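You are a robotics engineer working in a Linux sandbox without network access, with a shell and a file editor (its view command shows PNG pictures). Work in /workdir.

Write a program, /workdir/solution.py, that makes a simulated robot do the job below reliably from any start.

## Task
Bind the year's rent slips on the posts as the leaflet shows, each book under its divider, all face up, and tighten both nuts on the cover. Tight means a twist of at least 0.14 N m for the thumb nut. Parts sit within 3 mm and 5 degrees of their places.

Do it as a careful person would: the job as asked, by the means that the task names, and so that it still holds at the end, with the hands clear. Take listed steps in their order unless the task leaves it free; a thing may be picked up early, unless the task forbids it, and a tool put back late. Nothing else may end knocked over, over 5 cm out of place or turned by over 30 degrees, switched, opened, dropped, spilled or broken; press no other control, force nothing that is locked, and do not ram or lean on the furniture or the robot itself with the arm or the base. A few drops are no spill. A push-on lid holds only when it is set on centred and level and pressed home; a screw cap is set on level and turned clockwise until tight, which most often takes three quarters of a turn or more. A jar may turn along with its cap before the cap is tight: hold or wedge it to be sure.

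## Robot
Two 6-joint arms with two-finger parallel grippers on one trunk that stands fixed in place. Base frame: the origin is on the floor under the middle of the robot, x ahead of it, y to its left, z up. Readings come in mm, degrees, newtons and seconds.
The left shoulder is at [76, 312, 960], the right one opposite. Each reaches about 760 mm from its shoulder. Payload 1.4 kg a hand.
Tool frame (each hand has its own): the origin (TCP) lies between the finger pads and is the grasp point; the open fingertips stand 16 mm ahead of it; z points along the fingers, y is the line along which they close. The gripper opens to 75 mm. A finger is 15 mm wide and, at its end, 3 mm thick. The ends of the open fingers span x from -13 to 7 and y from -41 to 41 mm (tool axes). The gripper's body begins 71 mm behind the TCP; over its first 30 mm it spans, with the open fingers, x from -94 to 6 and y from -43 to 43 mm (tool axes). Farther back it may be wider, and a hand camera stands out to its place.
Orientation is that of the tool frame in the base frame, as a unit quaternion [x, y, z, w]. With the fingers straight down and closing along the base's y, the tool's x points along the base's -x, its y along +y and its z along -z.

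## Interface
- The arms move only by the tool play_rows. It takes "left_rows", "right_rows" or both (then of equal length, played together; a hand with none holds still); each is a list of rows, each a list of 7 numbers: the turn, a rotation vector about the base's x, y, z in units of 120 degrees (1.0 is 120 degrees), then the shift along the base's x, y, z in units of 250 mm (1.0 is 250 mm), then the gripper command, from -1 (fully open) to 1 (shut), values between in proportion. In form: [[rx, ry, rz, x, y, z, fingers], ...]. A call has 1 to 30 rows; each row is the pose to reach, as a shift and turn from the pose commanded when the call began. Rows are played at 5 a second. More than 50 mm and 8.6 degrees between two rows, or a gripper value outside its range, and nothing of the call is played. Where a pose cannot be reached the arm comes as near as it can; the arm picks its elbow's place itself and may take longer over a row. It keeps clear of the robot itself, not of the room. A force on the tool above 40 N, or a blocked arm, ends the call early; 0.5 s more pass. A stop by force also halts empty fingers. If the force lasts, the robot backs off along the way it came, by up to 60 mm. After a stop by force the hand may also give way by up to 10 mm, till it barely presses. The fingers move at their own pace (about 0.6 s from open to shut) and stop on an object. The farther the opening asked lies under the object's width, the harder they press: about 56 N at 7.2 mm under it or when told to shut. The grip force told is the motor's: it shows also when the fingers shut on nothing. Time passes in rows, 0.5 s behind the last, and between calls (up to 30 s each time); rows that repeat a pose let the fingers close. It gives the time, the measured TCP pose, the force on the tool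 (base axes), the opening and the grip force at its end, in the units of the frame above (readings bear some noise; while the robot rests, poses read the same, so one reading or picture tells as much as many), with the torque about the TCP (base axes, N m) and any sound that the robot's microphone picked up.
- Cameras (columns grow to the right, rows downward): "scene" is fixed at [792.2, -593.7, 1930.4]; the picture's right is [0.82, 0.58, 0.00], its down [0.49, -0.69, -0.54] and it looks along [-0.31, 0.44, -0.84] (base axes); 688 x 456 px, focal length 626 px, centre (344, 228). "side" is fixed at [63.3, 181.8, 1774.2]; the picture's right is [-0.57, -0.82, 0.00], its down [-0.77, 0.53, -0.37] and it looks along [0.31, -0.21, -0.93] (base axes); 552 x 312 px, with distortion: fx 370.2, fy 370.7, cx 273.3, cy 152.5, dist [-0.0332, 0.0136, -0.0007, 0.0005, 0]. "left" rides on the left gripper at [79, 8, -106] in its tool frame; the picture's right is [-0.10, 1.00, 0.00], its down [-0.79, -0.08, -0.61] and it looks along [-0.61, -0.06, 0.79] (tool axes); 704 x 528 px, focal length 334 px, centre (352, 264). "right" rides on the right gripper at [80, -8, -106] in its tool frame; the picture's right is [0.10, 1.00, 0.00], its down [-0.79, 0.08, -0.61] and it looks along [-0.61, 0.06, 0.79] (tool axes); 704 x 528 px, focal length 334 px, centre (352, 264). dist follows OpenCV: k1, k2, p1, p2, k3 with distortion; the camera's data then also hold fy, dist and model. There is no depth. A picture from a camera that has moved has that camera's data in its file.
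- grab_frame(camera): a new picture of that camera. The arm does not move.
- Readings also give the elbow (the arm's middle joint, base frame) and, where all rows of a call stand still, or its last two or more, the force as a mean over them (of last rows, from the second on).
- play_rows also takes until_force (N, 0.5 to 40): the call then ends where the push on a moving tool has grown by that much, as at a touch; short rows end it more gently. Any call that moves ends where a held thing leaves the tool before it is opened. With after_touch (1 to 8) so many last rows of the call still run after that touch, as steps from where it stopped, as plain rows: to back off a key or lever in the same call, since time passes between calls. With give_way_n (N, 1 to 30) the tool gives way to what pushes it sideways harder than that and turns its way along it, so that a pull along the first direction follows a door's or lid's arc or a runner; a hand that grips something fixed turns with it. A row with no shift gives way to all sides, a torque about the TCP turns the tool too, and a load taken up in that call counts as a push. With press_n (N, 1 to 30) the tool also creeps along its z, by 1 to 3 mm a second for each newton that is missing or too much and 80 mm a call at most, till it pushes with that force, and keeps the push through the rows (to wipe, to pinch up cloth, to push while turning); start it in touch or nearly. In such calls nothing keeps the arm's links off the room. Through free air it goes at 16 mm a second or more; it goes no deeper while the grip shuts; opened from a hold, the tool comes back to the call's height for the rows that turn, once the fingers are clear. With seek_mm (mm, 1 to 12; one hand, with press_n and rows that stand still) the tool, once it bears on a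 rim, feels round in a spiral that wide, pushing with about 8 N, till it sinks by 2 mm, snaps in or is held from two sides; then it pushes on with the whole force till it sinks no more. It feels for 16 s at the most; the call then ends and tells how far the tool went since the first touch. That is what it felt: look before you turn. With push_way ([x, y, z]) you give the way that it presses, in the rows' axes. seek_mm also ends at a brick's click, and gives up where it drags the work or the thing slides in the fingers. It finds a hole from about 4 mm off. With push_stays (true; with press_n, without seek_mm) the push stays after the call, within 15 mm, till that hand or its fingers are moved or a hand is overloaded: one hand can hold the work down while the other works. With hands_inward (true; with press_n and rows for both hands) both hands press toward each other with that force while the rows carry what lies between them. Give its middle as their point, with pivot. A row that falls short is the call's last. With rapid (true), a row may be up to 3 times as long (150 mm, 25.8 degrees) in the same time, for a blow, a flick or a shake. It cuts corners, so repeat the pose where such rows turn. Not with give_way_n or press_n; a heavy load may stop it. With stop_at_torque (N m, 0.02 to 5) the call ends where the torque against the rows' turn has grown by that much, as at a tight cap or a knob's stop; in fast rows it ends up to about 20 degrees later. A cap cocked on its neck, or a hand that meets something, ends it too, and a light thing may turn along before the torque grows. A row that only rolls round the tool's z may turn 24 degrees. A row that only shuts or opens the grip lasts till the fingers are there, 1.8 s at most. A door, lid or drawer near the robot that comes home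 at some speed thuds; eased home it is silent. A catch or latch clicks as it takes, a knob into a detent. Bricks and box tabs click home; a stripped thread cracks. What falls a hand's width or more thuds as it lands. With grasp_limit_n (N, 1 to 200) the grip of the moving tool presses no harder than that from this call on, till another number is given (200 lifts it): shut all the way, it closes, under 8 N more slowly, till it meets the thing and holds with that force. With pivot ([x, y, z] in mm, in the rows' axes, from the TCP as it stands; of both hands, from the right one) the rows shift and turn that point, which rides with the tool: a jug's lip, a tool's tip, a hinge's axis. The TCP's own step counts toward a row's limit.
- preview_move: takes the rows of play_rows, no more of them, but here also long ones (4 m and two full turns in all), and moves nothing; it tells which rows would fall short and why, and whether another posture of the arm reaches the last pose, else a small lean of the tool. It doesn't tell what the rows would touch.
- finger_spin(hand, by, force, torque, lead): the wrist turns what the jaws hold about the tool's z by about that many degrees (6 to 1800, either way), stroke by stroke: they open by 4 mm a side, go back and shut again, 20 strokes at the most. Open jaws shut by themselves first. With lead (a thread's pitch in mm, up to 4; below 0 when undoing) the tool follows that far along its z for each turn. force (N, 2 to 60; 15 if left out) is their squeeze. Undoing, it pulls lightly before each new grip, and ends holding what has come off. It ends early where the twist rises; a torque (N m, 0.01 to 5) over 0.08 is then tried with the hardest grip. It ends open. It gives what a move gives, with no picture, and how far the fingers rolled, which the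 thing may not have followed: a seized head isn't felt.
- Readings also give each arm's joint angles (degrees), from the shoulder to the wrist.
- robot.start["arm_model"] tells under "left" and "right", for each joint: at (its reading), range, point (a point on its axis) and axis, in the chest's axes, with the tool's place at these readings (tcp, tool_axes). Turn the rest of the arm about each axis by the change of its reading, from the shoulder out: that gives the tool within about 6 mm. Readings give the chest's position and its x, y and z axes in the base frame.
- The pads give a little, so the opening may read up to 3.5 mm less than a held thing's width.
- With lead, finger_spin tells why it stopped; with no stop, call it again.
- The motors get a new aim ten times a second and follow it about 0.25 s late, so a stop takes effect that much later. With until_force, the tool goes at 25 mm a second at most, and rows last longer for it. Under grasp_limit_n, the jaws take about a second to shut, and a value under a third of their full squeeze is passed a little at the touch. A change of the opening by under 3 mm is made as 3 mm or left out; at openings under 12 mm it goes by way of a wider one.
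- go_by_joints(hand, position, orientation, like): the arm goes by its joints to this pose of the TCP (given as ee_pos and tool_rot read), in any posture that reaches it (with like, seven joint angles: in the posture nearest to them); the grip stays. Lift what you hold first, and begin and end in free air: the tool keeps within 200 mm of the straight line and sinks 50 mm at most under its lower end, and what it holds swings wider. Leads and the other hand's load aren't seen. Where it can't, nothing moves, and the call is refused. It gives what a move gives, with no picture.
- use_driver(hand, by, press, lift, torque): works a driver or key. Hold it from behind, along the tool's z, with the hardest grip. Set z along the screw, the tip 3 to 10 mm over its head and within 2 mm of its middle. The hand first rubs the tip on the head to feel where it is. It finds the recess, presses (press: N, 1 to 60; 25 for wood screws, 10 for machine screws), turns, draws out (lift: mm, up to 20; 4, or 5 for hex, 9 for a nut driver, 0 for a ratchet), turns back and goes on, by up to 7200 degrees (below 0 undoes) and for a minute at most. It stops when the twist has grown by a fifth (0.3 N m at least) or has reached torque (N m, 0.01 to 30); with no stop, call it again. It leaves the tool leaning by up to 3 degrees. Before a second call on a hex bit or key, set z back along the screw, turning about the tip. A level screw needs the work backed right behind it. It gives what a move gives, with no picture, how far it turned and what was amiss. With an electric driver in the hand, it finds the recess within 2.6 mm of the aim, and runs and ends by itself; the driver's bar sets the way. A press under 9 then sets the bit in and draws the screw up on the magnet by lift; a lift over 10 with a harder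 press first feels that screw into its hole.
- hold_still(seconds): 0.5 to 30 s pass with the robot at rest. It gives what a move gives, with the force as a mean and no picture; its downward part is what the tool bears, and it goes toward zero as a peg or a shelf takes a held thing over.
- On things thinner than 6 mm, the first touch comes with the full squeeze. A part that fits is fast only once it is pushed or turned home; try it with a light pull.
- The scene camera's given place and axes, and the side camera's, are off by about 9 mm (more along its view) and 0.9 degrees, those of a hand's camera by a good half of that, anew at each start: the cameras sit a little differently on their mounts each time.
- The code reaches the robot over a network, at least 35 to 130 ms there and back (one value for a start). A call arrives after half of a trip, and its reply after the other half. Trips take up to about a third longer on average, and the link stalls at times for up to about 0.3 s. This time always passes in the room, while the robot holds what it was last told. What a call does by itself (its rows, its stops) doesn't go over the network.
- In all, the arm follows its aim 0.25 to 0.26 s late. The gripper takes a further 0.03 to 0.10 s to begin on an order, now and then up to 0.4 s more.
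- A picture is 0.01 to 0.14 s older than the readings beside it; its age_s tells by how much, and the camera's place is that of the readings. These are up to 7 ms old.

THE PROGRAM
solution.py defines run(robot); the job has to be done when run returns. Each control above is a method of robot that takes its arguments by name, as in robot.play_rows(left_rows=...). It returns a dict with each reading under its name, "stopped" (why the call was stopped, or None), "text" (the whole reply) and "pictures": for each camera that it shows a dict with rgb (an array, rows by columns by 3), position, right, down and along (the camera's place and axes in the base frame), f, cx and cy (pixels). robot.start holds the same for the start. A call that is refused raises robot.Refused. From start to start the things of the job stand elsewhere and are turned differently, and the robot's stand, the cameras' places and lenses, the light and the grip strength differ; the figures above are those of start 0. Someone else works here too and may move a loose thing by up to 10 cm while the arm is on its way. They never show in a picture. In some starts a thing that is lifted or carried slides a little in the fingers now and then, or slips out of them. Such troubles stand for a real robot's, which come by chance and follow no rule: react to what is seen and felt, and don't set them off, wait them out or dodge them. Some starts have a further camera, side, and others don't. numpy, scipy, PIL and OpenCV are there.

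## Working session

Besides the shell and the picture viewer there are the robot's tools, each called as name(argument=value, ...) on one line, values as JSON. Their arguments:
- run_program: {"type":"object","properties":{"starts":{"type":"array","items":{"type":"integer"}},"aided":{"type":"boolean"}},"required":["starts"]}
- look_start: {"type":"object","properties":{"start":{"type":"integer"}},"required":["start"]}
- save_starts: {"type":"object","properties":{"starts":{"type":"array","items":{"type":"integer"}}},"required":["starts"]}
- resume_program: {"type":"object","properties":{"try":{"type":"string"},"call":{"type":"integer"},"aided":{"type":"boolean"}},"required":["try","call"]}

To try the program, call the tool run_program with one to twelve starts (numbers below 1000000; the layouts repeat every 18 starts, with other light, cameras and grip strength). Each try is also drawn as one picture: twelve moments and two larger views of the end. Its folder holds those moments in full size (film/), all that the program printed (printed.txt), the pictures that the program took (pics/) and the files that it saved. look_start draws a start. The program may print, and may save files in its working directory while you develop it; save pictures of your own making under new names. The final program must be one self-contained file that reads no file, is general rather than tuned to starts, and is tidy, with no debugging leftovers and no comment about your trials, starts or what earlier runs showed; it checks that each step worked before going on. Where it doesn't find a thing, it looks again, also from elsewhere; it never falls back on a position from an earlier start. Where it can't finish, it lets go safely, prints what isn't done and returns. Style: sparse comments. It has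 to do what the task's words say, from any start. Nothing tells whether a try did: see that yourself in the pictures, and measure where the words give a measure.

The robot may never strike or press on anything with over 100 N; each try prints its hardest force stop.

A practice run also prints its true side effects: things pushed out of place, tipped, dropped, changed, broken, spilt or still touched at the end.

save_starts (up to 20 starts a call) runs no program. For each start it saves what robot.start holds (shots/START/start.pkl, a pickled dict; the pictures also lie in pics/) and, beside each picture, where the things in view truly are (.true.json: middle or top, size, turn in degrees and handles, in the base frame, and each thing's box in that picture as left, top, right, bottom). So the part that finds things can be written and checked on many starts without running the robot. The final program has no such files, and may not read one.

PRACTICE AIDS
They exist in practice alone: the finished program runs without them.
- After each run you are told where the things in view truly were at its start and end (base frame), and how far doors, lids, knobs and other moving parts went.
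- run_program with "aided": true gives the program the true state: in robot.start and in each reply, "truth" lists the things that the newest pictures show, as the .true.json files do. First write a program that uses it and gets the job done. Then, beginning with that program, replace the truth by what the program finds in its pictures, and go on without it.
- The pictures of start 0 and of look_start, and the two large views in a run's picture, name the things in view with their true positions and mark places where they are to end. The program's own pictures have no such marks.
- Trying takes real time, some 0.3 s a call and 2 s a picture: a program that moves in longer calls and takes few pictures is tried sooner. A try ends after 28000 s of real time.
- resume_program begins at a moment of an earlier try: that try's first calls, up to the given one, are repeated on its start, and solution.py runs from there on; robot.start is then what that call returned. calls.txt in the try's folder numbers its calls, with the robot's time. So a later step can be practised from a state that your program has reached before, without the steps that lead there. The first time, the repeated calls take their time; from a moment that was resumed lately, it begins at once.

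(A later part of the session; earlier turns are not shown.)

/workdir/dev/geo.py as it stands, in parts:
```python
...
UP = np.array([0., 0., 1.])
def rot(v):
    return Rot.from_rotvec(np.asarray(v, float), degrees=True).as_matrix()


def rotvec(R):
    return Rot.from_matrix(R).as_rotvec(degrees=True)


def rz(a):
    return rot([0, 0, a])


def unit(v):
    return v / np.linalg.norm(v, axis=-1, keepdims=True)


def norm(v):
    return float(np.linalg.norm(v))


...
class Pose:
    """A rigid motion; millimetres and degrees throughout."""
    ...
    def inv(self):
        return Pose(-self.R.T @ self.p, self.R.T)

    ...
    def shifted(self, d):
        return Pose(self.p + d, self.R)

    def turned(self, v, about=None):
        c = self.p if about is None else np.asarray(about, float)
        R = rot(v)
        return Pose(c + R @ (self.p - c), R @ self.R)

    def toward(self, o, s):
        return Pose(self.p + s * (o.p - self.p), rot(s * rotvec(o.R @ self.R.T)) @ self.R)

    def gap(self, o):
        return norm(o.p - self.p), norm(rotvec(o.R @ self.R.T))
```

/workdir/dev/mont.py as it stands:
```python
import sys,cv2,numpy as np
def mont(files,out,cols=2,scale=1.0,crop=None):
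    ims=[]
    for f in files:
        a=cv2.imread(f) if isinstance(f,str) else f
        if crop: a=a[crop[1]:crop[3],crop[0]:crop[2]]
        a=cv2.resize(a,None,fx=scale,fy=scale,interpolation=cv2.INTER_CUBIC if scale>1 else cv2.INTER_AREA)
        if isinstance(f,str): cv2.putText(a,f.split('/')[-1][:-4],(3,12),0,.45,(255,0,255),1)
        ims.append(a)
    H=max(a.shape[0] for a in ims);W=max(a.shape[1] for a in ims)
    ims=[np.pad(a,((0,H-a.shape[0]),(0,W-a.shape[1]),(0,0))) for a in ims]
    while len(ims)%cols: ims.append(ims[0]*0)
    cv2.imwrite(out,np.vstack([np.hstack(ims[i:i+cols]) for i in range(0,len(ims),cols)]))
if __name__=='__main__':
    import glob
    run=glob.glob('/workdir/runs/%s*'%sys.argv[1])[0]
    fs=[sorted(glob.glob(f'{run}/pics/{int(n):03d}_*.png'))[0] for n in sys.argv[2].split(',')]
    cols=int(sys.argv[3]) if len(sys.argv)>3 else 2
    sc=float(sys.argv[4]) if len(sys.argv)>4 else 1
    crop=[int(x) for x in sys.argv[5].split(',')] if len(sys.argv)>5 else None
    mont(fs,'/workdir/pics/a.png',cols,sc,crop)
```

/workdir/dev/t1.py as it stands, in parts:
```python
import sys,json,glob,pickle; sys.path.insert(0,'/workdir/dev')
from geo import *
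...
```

View /workdir/pics/a.png

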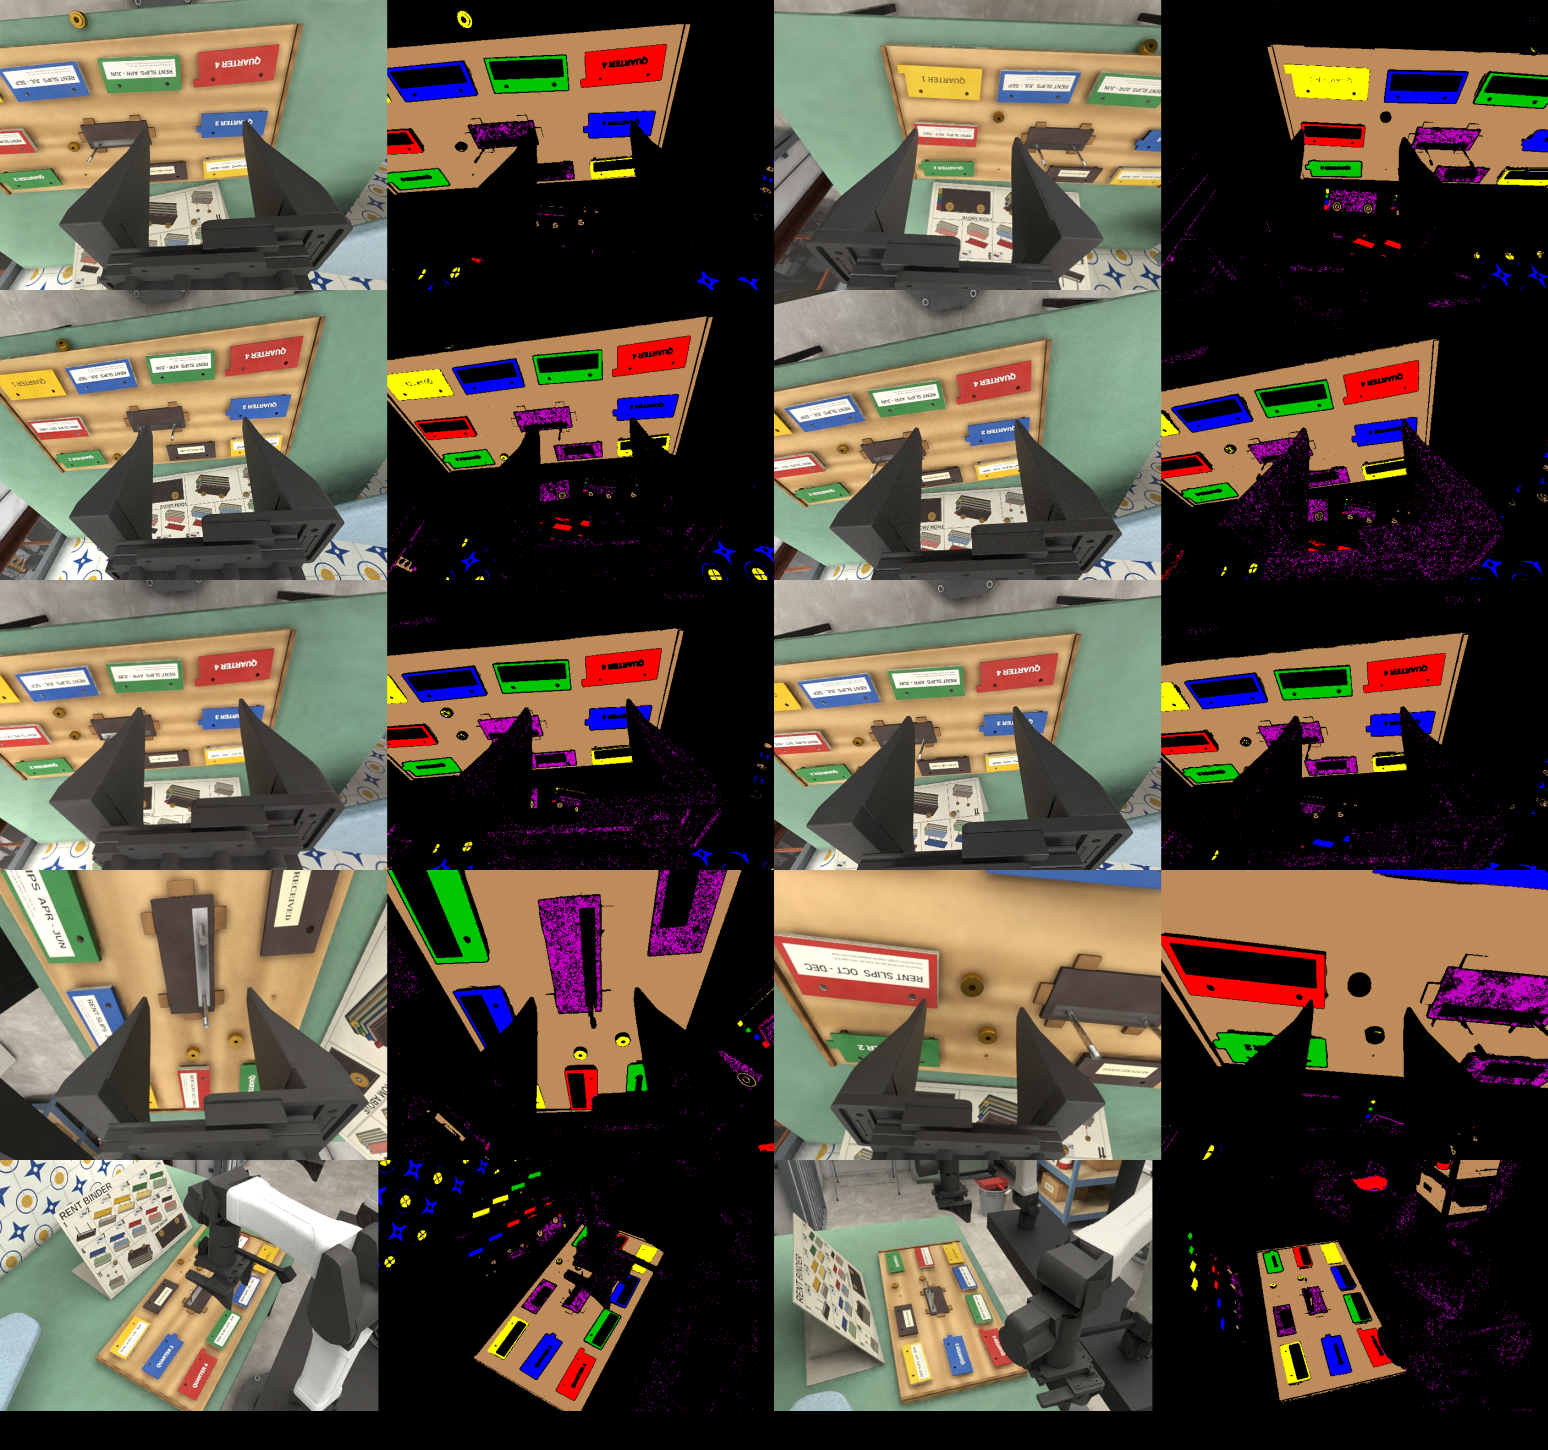

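```bash
cd /workdir; cat > dev/t2.py <<'EOF'
import sys,json,glob,pickle; sys.path.insert(0,'/workdir/dev')
from geo import *
np.set_printoptions(precision=2,suppress=True,linewidth=200)
# mean picture of the open gripper over all starts, to get the nominal silhouette
for h in('left','right'):
    acc=[]
    for d in glob.glob('shots/*'):
        im=cv2.imread(d+f'/pics/000_{h}.png').astype('f4')
        acc.append(((im.max(2)<95)&(im.max(2)-im.min(2)<18)).astype('f4'))
    m=np.mean(acc,0); cv2.imwrite(f'pics/mean_{h}.png',(m*255).astype('u1'))
from mont import mont
P='runs/002_start2/pics/'
def c(n,x,y,w=440,h=300):
    a=cv2.resize(cv2.imread(P+n+'.png')[y:y+h,x:x+w],None,fx=2,fy=2,interpolation=cv2.INTER_CUBIC)
    a=(255*(a/255.)**.6).astype('u1')
    for u in range(x-x%50+50,x+w,50): cv2.line(a,(2*(u-x),0),(2*(u-x),2*h),(0,0,255),1); cv2.putText(a,str(u),(2*(u-x)+2,12),0,.45,(0,0,255))
    for v in range(y-y%50+50,y+h,50): cv2.line(a,(0,2*(v-y)),(2*w,2*(v-y)),(0,0,255),1); cv2.putText(a,str(v),(2,2*(v-y)-2),0,.45,(0,0,255))
    return a
mont([c('031_right',90,220,530),c('033_right',150,220,400)],'pics/a.png',1)
EOF
python3 dev/t2.py
```

```text
(no output)
```

View /workdir/pics/a.png

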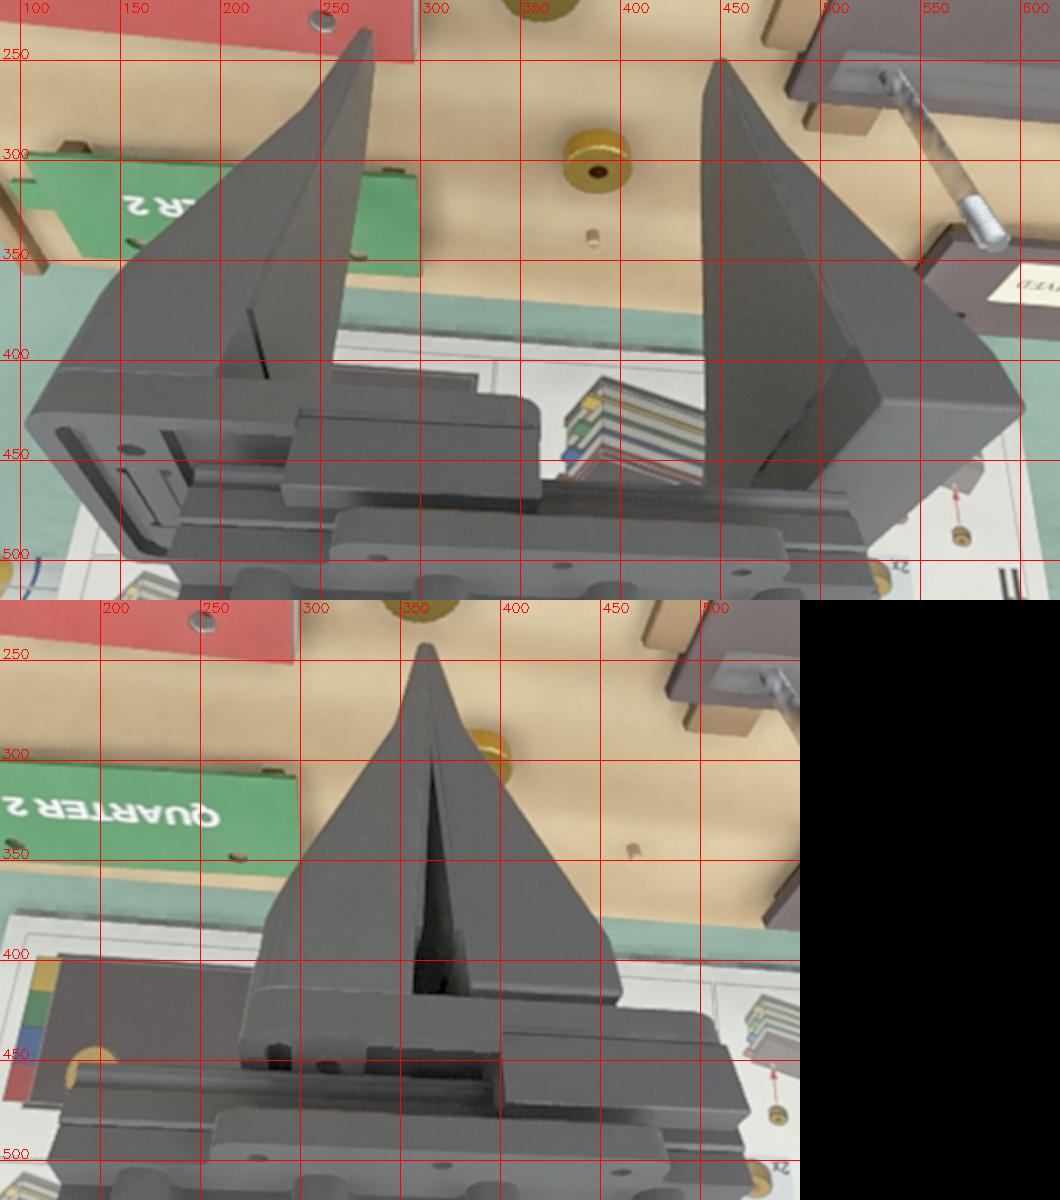

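```bash
cd /workdir; cat > dev/t3.py <<'EOF'
import sys,json,glob,pickle; sys.path.insert(0,'/workdir/dev')
from geo import *
np.set_printoptions(precision=2,suppress=True,linewidth=200)
def nominal(h):
    ps=[];Rs=[]
    for d in glob.glob('shots/*'):
        s=pickle.load(open(d+'/start.pkl','rb'));c=s['pictures'][h];R=Rot.from_quat(s[h+'_tool_rot']).as_matrix()
        ps.append(R.T@(c['position']-s[h+'_ee_pos']));Rs.append(R.T@np.c_[c['right'],c['down'],c['along']])
    return Pose(np.mean(ps,0),Rot.from_matrix(Rs).mean().as_matrix())
M={h:nominal(h) for h in('left','right')}
for h in M: print(h,M[h].p,rotvec(M[h].R),M[h].R.T.round(4).tolist())
def ray(h,u,v): return unit(M[h].R@[(u+.5-352)/334,(v+.5-264)/334,1])
def tri(h,obs):
    A=np.zeros((3,3));b=np.zeros(3)
    for u,v,dy in obs:
        d=ray(h,u-.5,v-.5);o=M[h].p-[0,dy,0];P=np.eye(3)-np.outer(d,d);A+=P;b+=P@o
    return np.linalg.solve(A,b)
print('tip',tri('right',[(272.5,234,-39),(450.5,249,39),(363,241.5,0)]))
print('knee',tri('right',[(482,293,37.5),(379,282,0)]),tri('right',[(241,276,-37.5),(348,282,0)]))
print('shoulder',tri('right',[(586,394,37.5),(455,388,0)]),tri('right',[(140,368,-37.5),(283,377,0)]))
print('corner',tri('right',[(602,424,37.5),(461,417,0)]),tri('right',[(103,431,-37.5),(270,440,0)]))
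print('rack',tri('right',[(358,420,-37.5),(506,429,0)]))
for u,v,y in((441,275,37.5),(443,462,37.5),(276,255,-37.5),(256,405,-37.5),(447,250,37.5),(276,236,-37.5)):
    d=ray('right',u,v);o=M['right'].p; print(u,v,o+d*(y-o[1])/d[1])
for h in M:
    res=[]
    for d in sorted(glob.glob('shots/*')):
        im=cv2.imread(d+f'/pics/000_{h}.png').astype('f4')
        m=((im.max(2)<95)&(im.max(2)-im.min(2)<22)).astype('u1'); m[:190]=0
        n,l=cv2.connectedComponents(m); m=l==np.bincount(l[490:510,300:400].ravel())[1:].argmax()+1
        t=[]
        for a,b in((240,300),(420,480)):
            v,u=np.nonzero(m[:,a:b]); k=v<v.min()+4
            t.append((u[k].mean()+a+.5,v.min(),k.sum()))
        if max(t[0][2],t[1][2])>30: continue
        res.append(np.r_[tri(h,[(t[0][0],t[0][1],-39),(t[1][0],t[1][1],39)]),t[0][:2],t[1][:2]])
    res=np.array(res);print(h,len(res),np.median(res,0),res.mean(0),res.std(0))
EOF
python3 dev/t3.py
```

```text
left [  80.06    7.43 -106.64] [-28.46 -31.39  91.75] [[-0.0973, 0.9953, 0.0001], [-0.7867, -0.0768, -0.6125], [-0.6096, -0.0597, 0.7905]]
right [  80.5    -7.21 -106.1 ] [-30.6  -27.73  81.1 ] [[0.0975, 0.9952, -0.0002], [-0.7868, 0.077, -0.6125], [-0.6095, 0.0598, 0.7905]]
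tip [ 0.03  5.49 14.8 ]
knee [  4.15   9.8  -17.21] [  2.54  -1.   -16.19]
shoulder [  1.31  28.76 -54.72] [ -0.37 -18.02 -53.29]
corner [  1.33  28.24 -63.04] [ -0.93 -18.4  -69.59]
rack [  0.43  39.61 -64.9 ]
441 275 [-2.41 37.5  -1.61]
443 462 [-43.65  37.5  -55.69]
276 255 [-30.38 -37.5   40.06]
256 405 [-72.57 -37.5  -22.35]
447 250 [ 8.48 37.5   0.69]
276 236 [-19.64 -37.5   42.49]
left 23 [  8.3   -1.7   12.41 257.54 234.   439.81 217.  ] [  7.49  -1.41  13.72 256.89 234.57 441.89 216.96] [ 3.9   2.91  4.9   8.13  8.39  7.62 10.32]
right 15 [  7.72   1.27  10.94 260.65 224.   446.07 234.  ] [ 10.77   2.09   7.42 261.22 232.27 451.38 227.93] [ 8.5   4.14 14.95 11.82 36.57 11.79 19.7 ]
```

```bash
cd /workdir; cat > dev/vis.py <<'EOF'
from geo import *

WOOD = np.array([205., 165., 112.])

# hue, saturation and value ranges once the picture is balanced on the board's wood
SHADES = {
    'yellow': (39, 62, .52, 1.01, .40, 9),
    'green': (90, 160, .35, 1.01, .10, 9),
    'blue': (203, 238, .33, 1.01, .12, 9),
    'red': (-18, 14, .42, 1.01, .18, 9),
    'dark': (-61, 301, 0, .42, 0, .50),
    'wood': (22, 40, .28, .64, .30, 9),
    'paper': (-61, 301, 0, .30, .66, 9),
    'brass': (24, 62, .62, 1.01, .10, 9),
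    'finger': (-61, 301, 0, .30, 0, .42),
}


class View:
    """A picture, balanced on the wood, with its lens and the pose that the robot gives for it."""

    def __init__(self, pic, gain=None):
        self.given = Pose(pic['position'], Rot.from_matrix(np.c_[pic['right'], pic['down'], pic['along']]).as_matrix())
        self.f = np.array([pic['f'], pic.get('fy', pic['f'])], float)
        self.c = np.array([pic['cx'], pic['cy']], float) - .5
        self.dist = pic.get('dist')
        raw = np.asarray(pic['rgb'], np.float32)
        self.h, self.w = raw.shape[:2]
        few = np.ascontiguousarray(raw[::3, ::3])
        H, S, V = cv2.split(cv2.cvtColor(few / 255, cv2.COLOR_RGB2HSV))
        wood = (H > 25) & (H < 41) & (S > .3) & (S < .57) & (V > .35)
        if gain is None or wood.mean() > .08:
            gain = WOOD / np.median(few[wood], 0) if wood.sum() > 50 else np.ones(3)
        self.gain = gain
        self.img = raw * gain.astype(np.float32)
        H, self.S, self.V = cv2.split(cv2.cvtColor(cv2.GaussianBlur(self.img, (0, 0), .6) / 255, cv2.COLOR_RGB2HSV))
        self.H = (H + 60) % 360 - 60
        self.hidden = np.zeros((self.h, self.w), np.float32)
        self.masks = {}

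    def mask(self, shade):
        if shade not in self.masks:
            h0, h1, s0, s1, v0, v1 = SHADES[shade]
            m = (self.H > h0) & (self.H < h1) & (self.S >= s0) & (self.S < s1) & (self.V >= v0) & (self.V < v1)
            self.masks[shade] = m.astype(np.float32)
        return self.masks[shade]

    def pixel(self, P):
        """Pixels of points given in the camera's frame."""
        x = P[..., :2] / np.maximum(P[..., 2:], 1.)
        if self.dist is not None:
            k1, k2, _, _, k3 = self.dist
            r2 = np.minimum((x * x).sum(-1, keepdims=True), 2.)
            x = x * (1 + r2 * (k1 + r2 * (k2 + r2 * k3)))
        return x * self.f + self.c

    def ray(self, uv):
        x = (np.asarray(uv, float) - self.c) / self.f
        return np.concatenate([x, np.ones_like(x[..., :1])], -1)

    def at(self, img, uv, outside=0.):
        uv = np.asarray(uv, np.float32)
        flat = uv.reshape(len(uv), -1, 2)
        got = cv2.remap(img, flat, None, cv2.INTER_LINEAR, borderValue=(outside,) * 3)
        return got.reshape(uv.shape[:-1] + img.shape[2:])

    def free(self, uv):
        return self.at(self.hidden, uv, 1.) < .01

    def hide(self, P, margin):
        """Marks the hull of points in the camera's frame as hidden."""
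        hull = cv2.convexHull(np.clip(self.pixel(P), -3000, 3000).round().astype(np.int32))
        cv2.fillConvexPoly(self.hidden, hull, 1.)
        if margin:
            cv2.polylines(self.hidden, [hull], True, 1., 2 * margin)


class Edges:
    """Points on the border of a face of one shade, with the border's direction and outward normal."""

    def __init__(self, shade, P, T, N, drop=0.):
        self.shade, self.P, self.T, self.N = shade, P, T, N
        self.drop = np.broadcast_to(drop, len(P))

    @classmethod
    def line(cls, shade, a, b, drop=0., z=0., step=3., trim=1.5):
        a, b = np.r_[a, z], np.r_[b, z]
        t, length = unit(b - a), norm(b - a)
        s = np.linspace(trim, length - trim, max(2, int(length / step)))
        return cls(shade, a + s[:, None] * t, np.tile(t, (len(s), 1)), np.tile(np.cross(t, UP), (len(s), 1)), drop)

    @classmethod
    def box(cls, shade, x0, x1, y0, y1, drop=0., z=0., step=3.):
        c = [(x0, y0), (x1, y0), (x1, y1), (x0, y1)]
        return [cls.line(shade, c[i], c[(i + 1) % 4], drop, z, step) for i in range(4)]

    @classmethod
    def ring(cls, shade, centre, radius, n, inward=False, drop=0.):
        a = np.arange(n) * 2 * np.pi / n
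        N = np.c_[np.cos(a), np.sin(a), 0 * a]
        return cls(shade, np.asarray(centre, float) + radius * N, np.cross(UP, N), -N if inward else N, drop)


class Body:
    """A thing's look: its edges, points inside its faces, and boxes that hide what lies behind it."""

    def __init__(self, edges, boxes=(), inside=()):
        self.shades = np.concatenate([[e.shade] * len(e.P) for e in edges])
        self.P, self.T, self.N, self.drop = (np.concatenate([getattr(e, k) for e in edges])
                                             for k in ('P', 'T', 'N', 'drop'))
        self.boxes, self.inside = np.array(boxes, float).reshape(-1, 2, 3), inside

    def outline(self, eye):
        """Edge points as seen from eye: a side of the face's own shade moves its edge to the bottom."""
        facing = ((eye - self.P) * self.N).sum(1) > 0
        return self.P - np.outer(self.drop * facing, UP)

    def covers(self, eye, P, margin=1.2):
        d = P - eye
        d = np.where(np.abs(d) < 1e-9, 1e-9, d)
        hit = np.zeros(len(P), bool)
        for low, high in self.boxes:
            a, b = (low - [margin, margin, 0] - eye) / d, (high + [margin, margin, 0] - eye) / d
            near, far = np.minimum(a, b).max(1), np.maximum(a, b).min(1)
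            hit |= (near < far) & (far > 0) & (near < .995)
        return hit


class Sight:
    """The edge points of some bodies that a camera at a given pose should see."""

    def __init__(self, view, cam, things, blockers=()):
        parts = []
        for i, (body, pose) in enumerate(things):
            P = pose(body.outline(pose.inv(cam.p)))
            Q = cam.inv(P)
            ok = (Q[:, 2] > 20) & view.free(view.pixel(Q))
            for other, where in (*things, *blockers):
                if other is not body and len(other.boxes) and ok.any():
                    ok &= ~other.covers(where.inv(cam.p), where.inv(P))
            parts.append((P[ok], body.T[ok] @ pose.R.T, body.N[ok] @ pose.R.T, body.shades[ok], np.full(ok.sum(), i)))
        self.P, self.T, self.N, self.shades, self.owner = (np.concatenate(x) for x in zip(*parts))
        self.view = view

    def search(self, cam, reach):
        """Looks across each edge for the end of its shade; gives the spots, the normals and which were found."""
        view, to_cam = self.view, cam.inv
        uv = view.pixel(to_cam(self.P))
        t = unit(view.pixel(to_cam(self.P + .2 * self.T)) - uv + 1e-9)
        n = np.c_[t[:, 1], -t[:, 0]]
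        n *= np.where((n * (view.pixel(to_cam(self.P + .2 * self.N)) - uv)).sum(1) < 0, -1, 1)[:, None]
        s = np.arange(-reach - 4, reach + 4.1, .5)
        line = uv[:, None] + s[None, :, None] * n[:, None]
        member = np.zeros(line.shape[:2], np.float32)
        for shade in set(self.shades):
            k = self.shades == shade
            member[k] = view.at(view.mask(shade), line[k])
        run = np.cumsum(member, 1)
        i = np.arange(8, len(s) - 8)
        step = (2 * run[:, i] - run[:, i - 6] - run[:, i + 6]) / 6 - member[:, i] / 6
        step = step * (view.at(view.hidden, line[:, i], 1.) < .01)
        best = (step - .25 * np.abs(s[i]) / reach).argmax(1)
        rows = np.arange(len(uv))
        found = step[rows, best] > .5
        colour = sum(view.at(view.img, line + k * t[:, None]) for k in (-1, 0, 1)) / 3
        slope = np.zeros(line.shape[:2])
        slope[:, 1:-1] = np.linalg.norm(colour[:, 2:] - colour[:, :-2], axis=2)
        near = i[best][:, None] + np.arange(-3, 4)
        peak = near[rows, (slope[rows[:, None], near] * np.array([.6, .8, .95, 1, .95, .8, .6])).argmax(1)]
        near = peak[:, None] + np.arange(-2, 3)
        w = slope[rows[:, None], near]
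        w = np.maximum(w - .5 * w.max(1, keepdims=True), 0) + 1e-6
        spot = uv + n * ((w * s[near]).sum(1) / w.sum(1))[:, None]
        return spot, n, found & (slope[rows, peak] > 6)


class Fit:
    def __init__(self, cam, sight=None, good=None, miss=None, info=None):
        self.cam, self.sight, self.good, self.miss, self.info = cam, sight, good, miss, info
        self.count = 0 if good is None else int(good.sum())
        self.share = self.count / max(len(good), 1) if self.count else 0.

    def share_of(self, i):
        k = self.sight.owner == i if self.count else np.zeros(0, bool)
        return (float(self.good[k].mean()) if k.any() else 0.), int(k.sum())


def track(view, cam, things, blockers=(), reaches=(14, 7, 3, 2), spread=(8., 4.), about=None):
    """Refines the camera's pose among the things by their edges.

    spread is how far (mm, degrees; one value or one an axis) it may be off, turning about the point about.
    """
    start = cam
    about = cam([0, 0, 150.]) if about is None else np.asarray(about, float)
    anchor = cam.inv(about)
    prior = np.diag(np.r_[np.ones(3) / spread[0], np.ones(3) / spread[1]] ** 2)
    for reach in reaches:
        sight = Sight(view, cam, things, blockers)
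        if len(sight.P) < 8:
            return Fit(start)
        spot, n, found = sight.search(cam, reach)
        for scale in np.geomspace(reach + 1, max(reach / 2.5, 1.), 4):
            Q = cam.inv(sight.P)
            miss = ((view.pixel(Q) - spot) * n).sum(1)
            nf = n * view.f / Q[:, 2:]
            pull = np.c_[nf, -(nf * Q[:, :2]).sum(1) / Q[:, 2]] @ cam.R.T
            pivot = cam(anchor)
            J = -np.c_[pull, np.radians(np.cross(sight.P - pivot, pull))]
            w = found * np.maximum(1 - (miss / scale) ** 2, 0) ** 2 / (.5 * scale) ** 2
            info = J.T @ (J * w[:, None]) + prior
            gone = np.r_[pivot - about, rotvec(cam.R @ start.R.T)]
            d = -np.linalg.solve(info, J.T @ (w * miss) + prior @ gone)
            cam = cam.turned(d[3:], pivot).shifted(d[:3])
    miss = ((view.pixel(cam.inv(sight.P)) - spot) * n).sum(1)
    return Fit(cam, sight, found & (np.abs(miss) < 1.), miss, info)


def sweep(view, cam, things, span):
    """Pans and tilts the camera by up to span degrees to where the things' faces best match their shades."""
    grid = np.arange(-span, span + .1, .75)
    turns = np.array([(a, b, 0) for a in grid for b in grid])
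    Rs = Rot.from_rotvec(turns, degrees=True).as_matrix()
    score = np.zeros(len(turns))
    for body, pose in things:
        for shade, P, weight in body.inside:
            Q = cam.inv(pose(P))
            Q = Q[Q[:, 2] > 20]
            if len(Q):
                uv = view.pixel(Q @ Rs)
                score += weight * ((view.at(view.mask(shade), uv) - .5) * view.free(uv)).sum(1)
    return Pose(cam.p, cam.R @ Rs[(score - .02 * (turns ** 2).sum(1)).argmax()])
EOF
cat > dev/kit.py <<'EOF'
from vis import *
HOLES=np.array([[15.,-40,0],[15,40,0]])
HOLE_R=3.75
def grid(x0,x1,y0,y1,step=8.):
    xs=np.linspace(x0,x1,max(2,int((x1-x0)/step)+1));ys=np.linspace(y0,y1,max(2,int((y1-y0)/step)+1))
    return np.array([(x,y,0) for x in xs for y in ys])
def plate(shade,kind,tab=None,holes=True):
    thick={'book':8.,'divider':3.,'cover':5.}[kind]
    e=Edges.box(shade,-27,27,-63,63,thick)
    if kind=='book':
        for i in(0,2,3): e[i].drop=e[i].drop*0
    if tab is not None:
        a=-27+13.5*tab
        k=(e[0].P[:,0]<a-1.5)|(e[0].P[:,0]>a+15)
        e[0]=Edges(shade,e[0].P[k],e[0].T[k],e[0].N[k],thick)
        e.append(Edges.line(shade,(a,-73),(a+13.5,-73),thick))
    if holes: e+=[Edges.ring(shade,c,HOLE_R,12,True,0) for c in HOLES]
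    return Body(e,[[(-27,-63,-thick),(27,63,0)]],[(shade,grid(12,24,-60,60) if kind!='divider' else grid(-24,24,-60,60,12),1)])
COL=['yellow','green','blue','red']
def world(T,holes=False):
    out={}
    cov=[t for t in T if 'cover' in t['name']][0]['centre']; b=np.array(cov)-[112,70,10]
    for t in T:
        n=t['name'];R=rz(t['yaw']+90);c=np.array([*t['centre'][:2],t['foot_top_z'][1]])
        if 'book' in n: out[n]=(plate(n.split()[0],'book',holes=holes),Pose(c,R))
        if 'divider' in n: out[n]=(plate(n.split()[0],'divider',COL.index(n.split()[0]),holes=holes),Pose(c+R@[0,5,0],R))
        if 'cover' in n: out[n]=(plate('dark','cover',holes=holes),Pose(c,R))
    out['base']=(Body(Edges.box('dark',-29,29,-65,65,0),[[(-29,-65,-5),(29,65,0)]],[('dark',grid(-24,4,-60,60,12),1)]),Pose(b+[8,0,5]))
    out['board']=(Body([Edges.line('wood',(160,-320),(160,320),15,step=6),Edges.line('wood',(-160,320),(-160,-320),15,step=6)]),Pose(b))
    return out
MOUNT={'left':Pose([80.06,7.43,-106.64],rot([-28.46,-31.39,91.75])),'right':Pose([80.5,-7.21,-106.1],rot([-30.6,-27.73,81.1]))}
def hide_hand(view,mount,gap,margin):
    M=mount.inv
    for s in(-1,1):
        for hull in([(7,0,16),(7,3,16),(-3,0,14),(8,0,-16),(8,5.5,-16),(-30,0,-16)],[(8,0,-16),(8,5.5,-16),(-30,0,-16),(6,23.5,-54),(6,23.5,-70),(6,0,-70),(-70,0,-70)]):
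            view.hide(M([(x,s*(y+gap/2),z) for x,y,z in hull]),margin)
    view.hide(M([(6,-42,-64),(6,42,-64),(-10,-50,-100),(-10,50,-100)]),margin)
def load(f):
    import json
    p=json.load(open(f[:-4]+'.json'));p['rgb']=cv2.imread(f)[...,::-1];return p
def draw(view,fit,scale=1):
    im=np.clip(view.img,0,255).astype('u1')[...,::-1].copy()
    im[view.hidden>0]=im[view.hidden>0]//2+np.array([60,0,0],'u1')
    im=cv2.resize(im,None,fx=scale,fy=scale,interpolation=cv2.INTER_CUBIC)
    for f in (fit if isinstance(fit,list) else [fit]):
      if f.sight is not None:
        for (u,v),g in zip((view.pixel(f.cam.inv(f.sight.P))+.5)*scale-.5,f.good): cv2.circle(im,(int(u*8),int(v*8)),8,(255,255,0) if g else (255,0,255),-1,cv2.LINE_AA,3)
    return im
EOF
cat > dev/t4.py <<'EOF'
import sys,json,glob,pickle; sys.path.insert(0,'/workdir/dev')
from kit import *
from mont import mont
np.set_printoptions(precision=2,suppress=True,linewidth=200)
W=world(json.load(open('shots/2/pics/000_scene.true.json'))['things'])
things=list(W.values());ims=[]
for f in sorted(glob.glob('runs/002_start2/pics/*_left.png')+glob.glob('runs/002_start2/pics/*_right.png')):
    h='left' if 'left' in f else 'right';t=time.time()
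    v=View(load(f));hide_hand(v,MOUNT[h],{'033':0,'036':38}.get(f.split('/')[-1][:3],75),20)
    c=sweep(v,v.given,things,8);fit=track(v,c,things,reaches=(24,14,7,3,2),spread=(15,6))
    e=(fit.cam@MOUNT[h].inv).p-(v.given@MOUNT[h].inv).p
    print(f[-13:],fit.count,round(fit.share,2),fit.miss[fit.good].std().round(2),e,rotvec(fit.cam.R@v.given.R.T),np.sqrt(np.diag(np.linalg.inv(fit.info))),round(time.time()-t,2))
    ims.append(draw(v,fit))
mont([ims[i] for i in(0,4,9,13)],'pics/a.png')
EOF
python3 dev/t4.py
```

```text
/000_left.png 860 0.93 0.29 [ 4.88  0.92 -3.25] [1.65 0.18 1.15] [0.09 0.08 0.08 0.02 0.03 0.01] 0.14
000_right.png 301 0.79 0.28 [ -7.76 -10.04   3.42] [-1.77  0.4  -0.05] [0.31 0.38 0.49 0.06 0.06 0.05] 0.08
/002_left.png 780 0.96 0.29 [ 2.01  0.08 -2.95] [1.56 0.31 1.2 ] [0.08 0.06 0.05 0.02 0.03 0.01] 0.1
/004_left.png 441 0.92 0.32 [-0.33  2.23 -3.74] [1.72 0.26 1.24] [0.1  0.09 0.05 0.03 0.03 0.01] 0.09
/007_left.png 364 0.89 0.37 [-2.24  1.21 -3.35] [1.74 0.41 0.97] [0.06 0.06 0.04 0.03 0.03 0.02] 0.08
/009_left.png 359 0.89 0.35 [-2.86  1.81 -5.48] [2.01 0.78 1.  ] [0.05 0.04 0.04 0.03 0.02 0.01] 0.08
/011_left.png 327 0.9 0.36 [-2.52  3.1  -6.69] [1.73 0.32 1.05] [0.06 0.05 0.04 0.03 0.03 0.01] 0.07
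/015_left.png 410 0.83 0.38 [ 7.5   3.77 -4.88] [ 2.24 -0.57  1.1 ] [0.03 0.04 0.06 0.01 0.03 0.01] 0.09
/018_left.png 370 0.87 0.31 [-1.99  3.14 -4.02] [1.79 0.76 1.09] [0.04 0.05 0.08 0.04 0.03 0.01] 0.07
/020_left.png 270 0.9 0.29 [-1.53  3.3  -3.43] [1.62 0.86 1.11] [0.03 0.04 0.06 0.04 0.03 0.02] 0.08
/022_left.png 473 0.88 0.37 [-3.79 -2.78 -2.3 ] [0.8  1.82 0.92] [0.04 0.04 0.03 0.03 0.02 0.01] 0.09
/025_left.png 358 0.94 0.32 [-4.21 -3.07 -2.17] [0.77 1.87 0.88] [0.03 0.03 0.03 0.03 0.02 0.01] 0.07
029_right.png 472 0.85 0.33 [-5.44 -4.77  0.19] [-2.22 -1.8  -0.44] [0.07 0.09 0.07 0.02 0.04 0.01] 0.09
031_right.png 293 0.81 0.29 [-5.2  -5.66  0.12] [-2.22 -1.73 -0.36] [0.02 0.06 0.06 0.02 0.04 0.02] 0.07
033_right.png 365 0.81 0.3 [-5.1  -6.07 -0.01] [-2.16 -1.71 -0.39] [0.02 0.06 0.05 0.01 0.03 0.01] 0.07
036_right.png 308 0.79 0.27 [-5.11 -6.07 -0.03] [-2.17 -1.74 -0.38] [0.02 0.08 0.05 0.02 0.03 0.02] 0.06
```

View /workdir/pics/a.png

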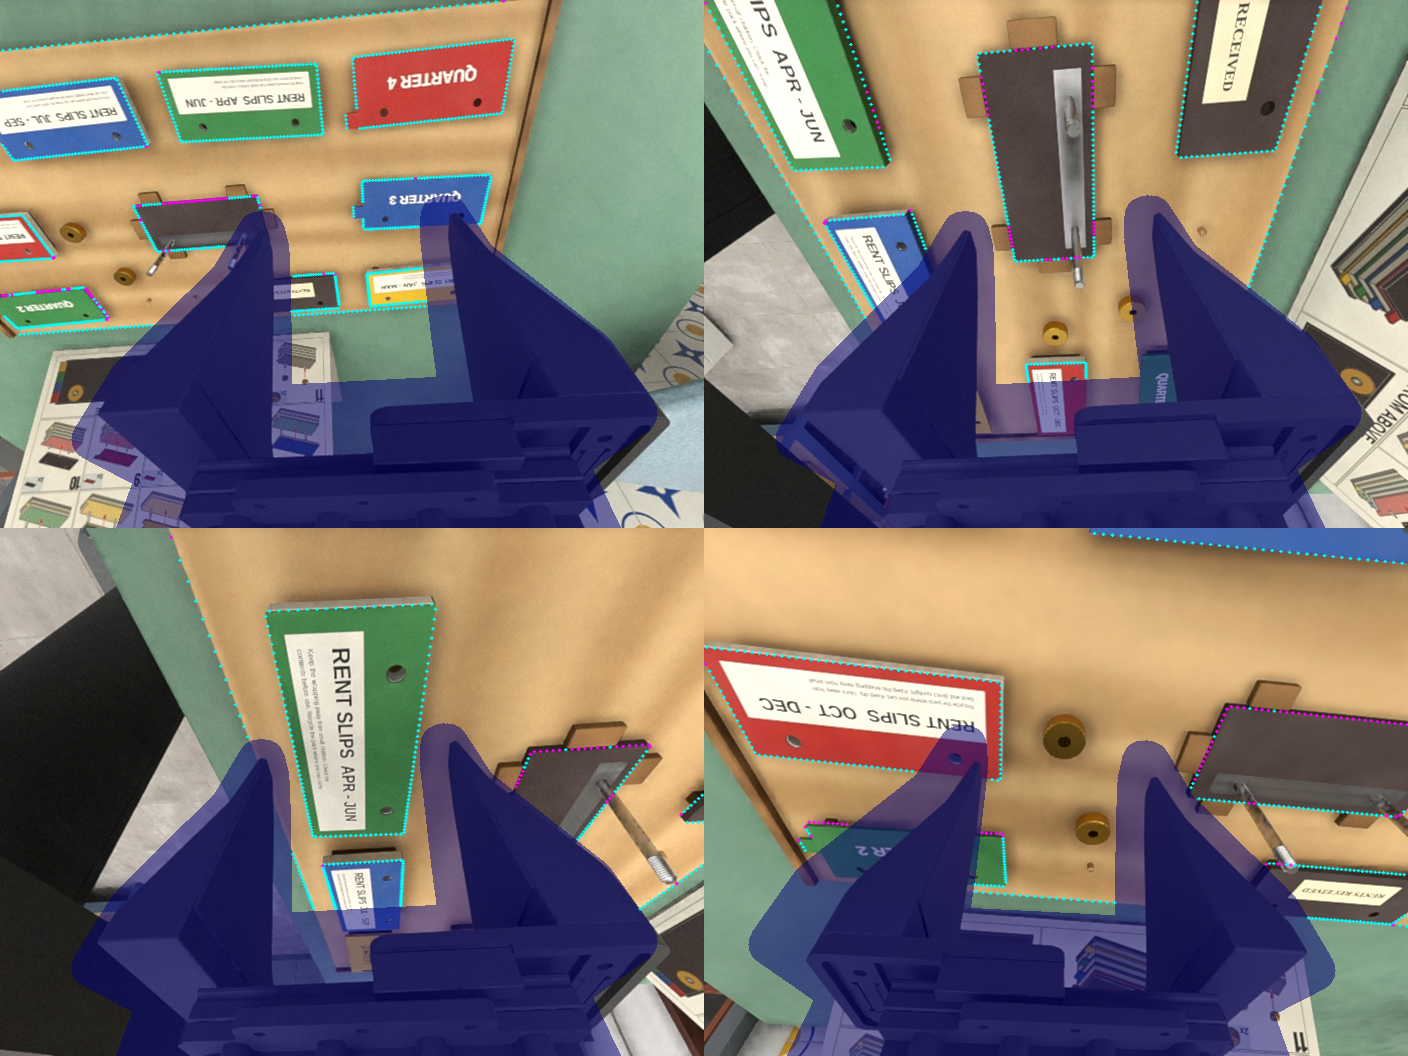

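```bash
cd /workdir; cat > dev/kin.py <<'EOF'
from geo import *


class Chain:
    """One arm's kinematics: a turning base, three parallel joints and a two-axis wrist."""

    def __init__(self, start, hand):
        model = start['arm_model'][hand]
        used = [0, 1, 3, 4, 5, 6]
        at = np.array(model['at'])[used]
        self.limits = np.array(model['range'])[used]
        points = np.array(model['point'])[used] + start['chest position']
        axes = unit(np.array(model['axis'])[used])
        tool = Pose(np.add(model['tcp'], start['chest position']),
                    Rot.from_matrix(np.transpose(model['tool_axes'])).as_matrix())
        for j in range(5, -1, -1):
            back = Pose().turned(-at[j] * axes[j], points[j])
            points[j + 1:], axes[j + 1:], tool = back(points[j + 1:]), axes[j + 1:] @ back.R.T, back @ tool
        self.axes = axes.round()
        self.side = -self.axes[0, 2]
        self.base = points[0]
        self.shoulder = np.array([points[1, 0] - self.base[0], points[1, 2]])
        self.upper, self.fore = (points[2] - points[1])[[0, 2]], (points[3] - points[2])[[0, 2]]
        self.link = points[4, 2] - points[3, 2]
        wrist = np.array([points[3, 0], self.base[1], points[4, 2]])
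        points[4] = points[5] = wrist
        points[1:4, 1] = self.base[1]
        self.points, self.zero = points, Pose(tool.p, tool.R.round())
        self.wrist = self.zero.inv(wrist)

    def forward(self, q):
        pose = self.zero
        for j in range(5, -1, -1):
            pose = pose.turned(q[j] * self.axes[j], self.points[j])
        return pose

    def inverse(self, pose):
        """Joint angles for a pose, and by how many millimetres the arm could reach farther."""
        w = pose(self.wrist) - [*self.base[:2], 0]
        heading = np.degrees(np.arctan2(w[1], w[0]))
        R = rz(-heading) @ pose.R
        slope = np.arctan2(R[0, 2], R[2, 2]) % (2 * np.pi)
        swing = np.degrees(np.arccos(np.clip(-self.side * R[1, 2], -1, 1)))
        d = np.array([np.hypot(w[0], w[1]), w[2]]) - self.shoulder - self.link * np.array([np.sin(slope), np.cos(slope)])
        a, b, c = norm(self.upper), norm(self.fore), norm(d)
        bend = np.arccos(np.clip((c * c - a * a - b * b) / (2 * a * b), -1, 1))
        lift = np.arctan2(*d) - np.arctan2(b * np.sin(bend), a + b * np.cos(bend)) - np.arctan2(*self.upper)
        elbow = bend - np.arctan2(*self.fore) + np.arctan2(*self.upper)
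        rest = (rot([0, np.degrees(slope), 0]) @ rot(swing * self.axes[4])).T @ R @ self.zero.R.T
        roll = np.degrees(np.arctan2(rest[0, 2], rest[0, 0]))
        return np.array([-self.side * heading, *np.degrees([lift, elbow, slope - lift - elbow]), swing, roll]), a + b - c

    def slack(self, pose):
        """The least room, in degrees, that any joint has left at a pose; below zero it is out of reach."""
        q, spare = self.inverse(pose)
        room = np.minimum(q - self.limits[:, 0], self.limits[:, 1] - q)
        return min(room.min(), spare - 6.)
EOF
cat > dev/t5.py <<'EOF'
import sys,json,glob,pickle; sys.path.insert(0,'/workdir/dev')
from kin import *
np.set_printoptions(precision=2,suppress=True,linewidth=200)
for i in (0,5):
  s=pickle.load(open(f'shots/{i}/start.pkl','rb'))
  for h in('left','right'):
    c=Chain(s,h);P=Pose(s[h+'_ee_pos'],Rot.from_quat(s[h+'_tool_rot']).as_matrix())
    q,sp=c.inverse(P);print(q,s[h+'_joint angles'],sp,c.forward(q).gap(P),c.wrist)
    for k in range(3):
        q2=q+np.random.uniform(-25,25,6);print(np.abs(c.inverse(c.forward(q2))[0]-q2).max())
t=time.time();[c.slack(P) for _ in range(1000)];print(time.time()-t)
t=time.time();[c.forward(q) for _ in range(1000)];print(time.time()-t)
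EOF
python3 dev/t5.py
cat > dev/build.py <<'EOF'
import sys,re
out=[]
for m in sys.argv[1:]:
    s=open(f'/workdir/dev/{m}.py').read()
    s=re.sub(r'^from (geo|vis|kin|kit|arm|scene|job|nuts|plates|hand) import \*\n','',s,flags=re.M)
    out.append(s.strip('\n')+'\n')
open('/workdir/solution.py','w').write('\n\n'.join(out))
EOF
cat > dev/e1.py <<'EOF'
import pickle
DOWN=np.diag([-1.,1,-1])
def ori(yaw,pitch=0,roll=0): return rz(yaw)@DOWN@rot([0,pitch,0])@rot([roll,0,0])
def run(robot):
    s=robot.start; log=[]
    def rd(r,h): return Pose(r[h+'_ee_pos'],Rot.from_quat(r[h+'_tool_rot']).as_matrix())
    cmd={h:rd(s,h) for h in('left','right')}
    def move(h,T,g=-1,tag='',hold=1):
        d,a=cmd[h].gap(T); n=int(max(d/30,a/7))+1
        rows=[]
        for i in range(1,n+1):
            P=cmd[h].toward(T,i/n); rows.append([*map(float,rotvec(P.R@cmd[h].R.T)/120),*map(float,(P.p-cmd[h].p)/250),g])
        r=robot.play_rows(**{h+'_rows':rows+rows[-1:]*hold}); cmd[h]=T
        if r['stopped'] or 'short' in r['text']: print(r['text'])
        log.append(dict(h=h,tag=tag,cmd=(T.p,T.R),r={k:v for k,v in r.items() if k not in('text','truth')}))
    def snap(h): log[-1]['pic']=robot.grab_frame(camera=h)['pictures'][h]
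    cov=[t for t in s['truth'] if 'cover' in t['name']][0]['centre']; b=np.array(cov)-[104,70,10]
    for h,yaw,pitch,home in(('left',-90,-10,[250,480,950]),('right',90,-20,[250,-480,950])):
        move(h,Pose(cmd[h].p*[1,1,0]+[0,0,950],cmd[h].R))
        o='right' if h=='left' else 'left'
        move(o,Pose(np.array(home)*[1,-1,1],DOWN))
        ch=Chain(s,h); T=Pose(b+[0,0,105],ori(yaw,pitch)); q0,sp=ch.inverse(T); print(q0,sp)
        move(h,T.shifted([0,0,40]),tag='hi'); snap(h)
        for g in(0,.95,-1): move(h,T.shifted([0,0,40]),g=g,tag='gap',hold=4); snap(h)
        move(h,T); snap(h)
        sg=np.array([1,1,-1,1,1,1])
        for i,k in enumerate([1,2,3,4,5,6,7,8,7,6,5,4,3,2,1,0,-1,-2,-3,-4,-3,-2,-1,0,1,2,3,4]):
            move(h,ch.forward(q0+sg*.3*k),tag='step',hold=0)
            if i%2: snap(h)
    pickle.dump((s['arm_model'],log),open('log.pkl','wb'))
EOF
python3 dev/build.py geo kin e1
```

```text
[-37.25   4.68 104.58  70.26  90.64 -36.91] [-37.3, 4.7, 0.0, 104.5, 70.3, 90.6, -36.9] 153.68687514455905 (1.530555893832145e-13, 1.4015982466440974e-14) [ -43.99   -0.05 -166.31]
3.375077994860476e-14
4.263256414560601e-14
2.1316282072803006e-14
[-28.78   5.13  98.87  76.26  90.93 -28.78] [-28.7, 5.1, 0.0, 98.9, 76.3, 91.0, -28.7] 135.931392034312 (1.2710574864626038e-13, 2.2361091357470203e-14) [ -43.98   -0.07 -166.2 ]
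4.263256414560601e-14
2.842170943040401e-14
8.526512829121202e-14
[34.2  21.   83.79 74.44 89.27 33.86] [34.2, 20.9, 0.0, 83.9, 74.5, 89.3, 33.9] 93.4078078889471 (3.5040636720219573e-13, 1.5452040836140547e-14) [ -44.08    0.05 -166.29]
7.105427357601002e-14
7.105427357601002e-14
2.842170943040401e-14
[ 12.18   7.92 100.46  71.19  89.62  12.18] [12.2, 8.0, 0.0, 100.4, 71.2, 89.5, 12.2] 140.70935416380672 (1.4210854715202004e-13, 1.3849814283152303e-14) [ -44.01   -0.   -166.33]
2.842170943040401e-14
2.842170943040401e-14
1.5987211554602254e-14
0.06438970565795898
0.05960798263549805
```

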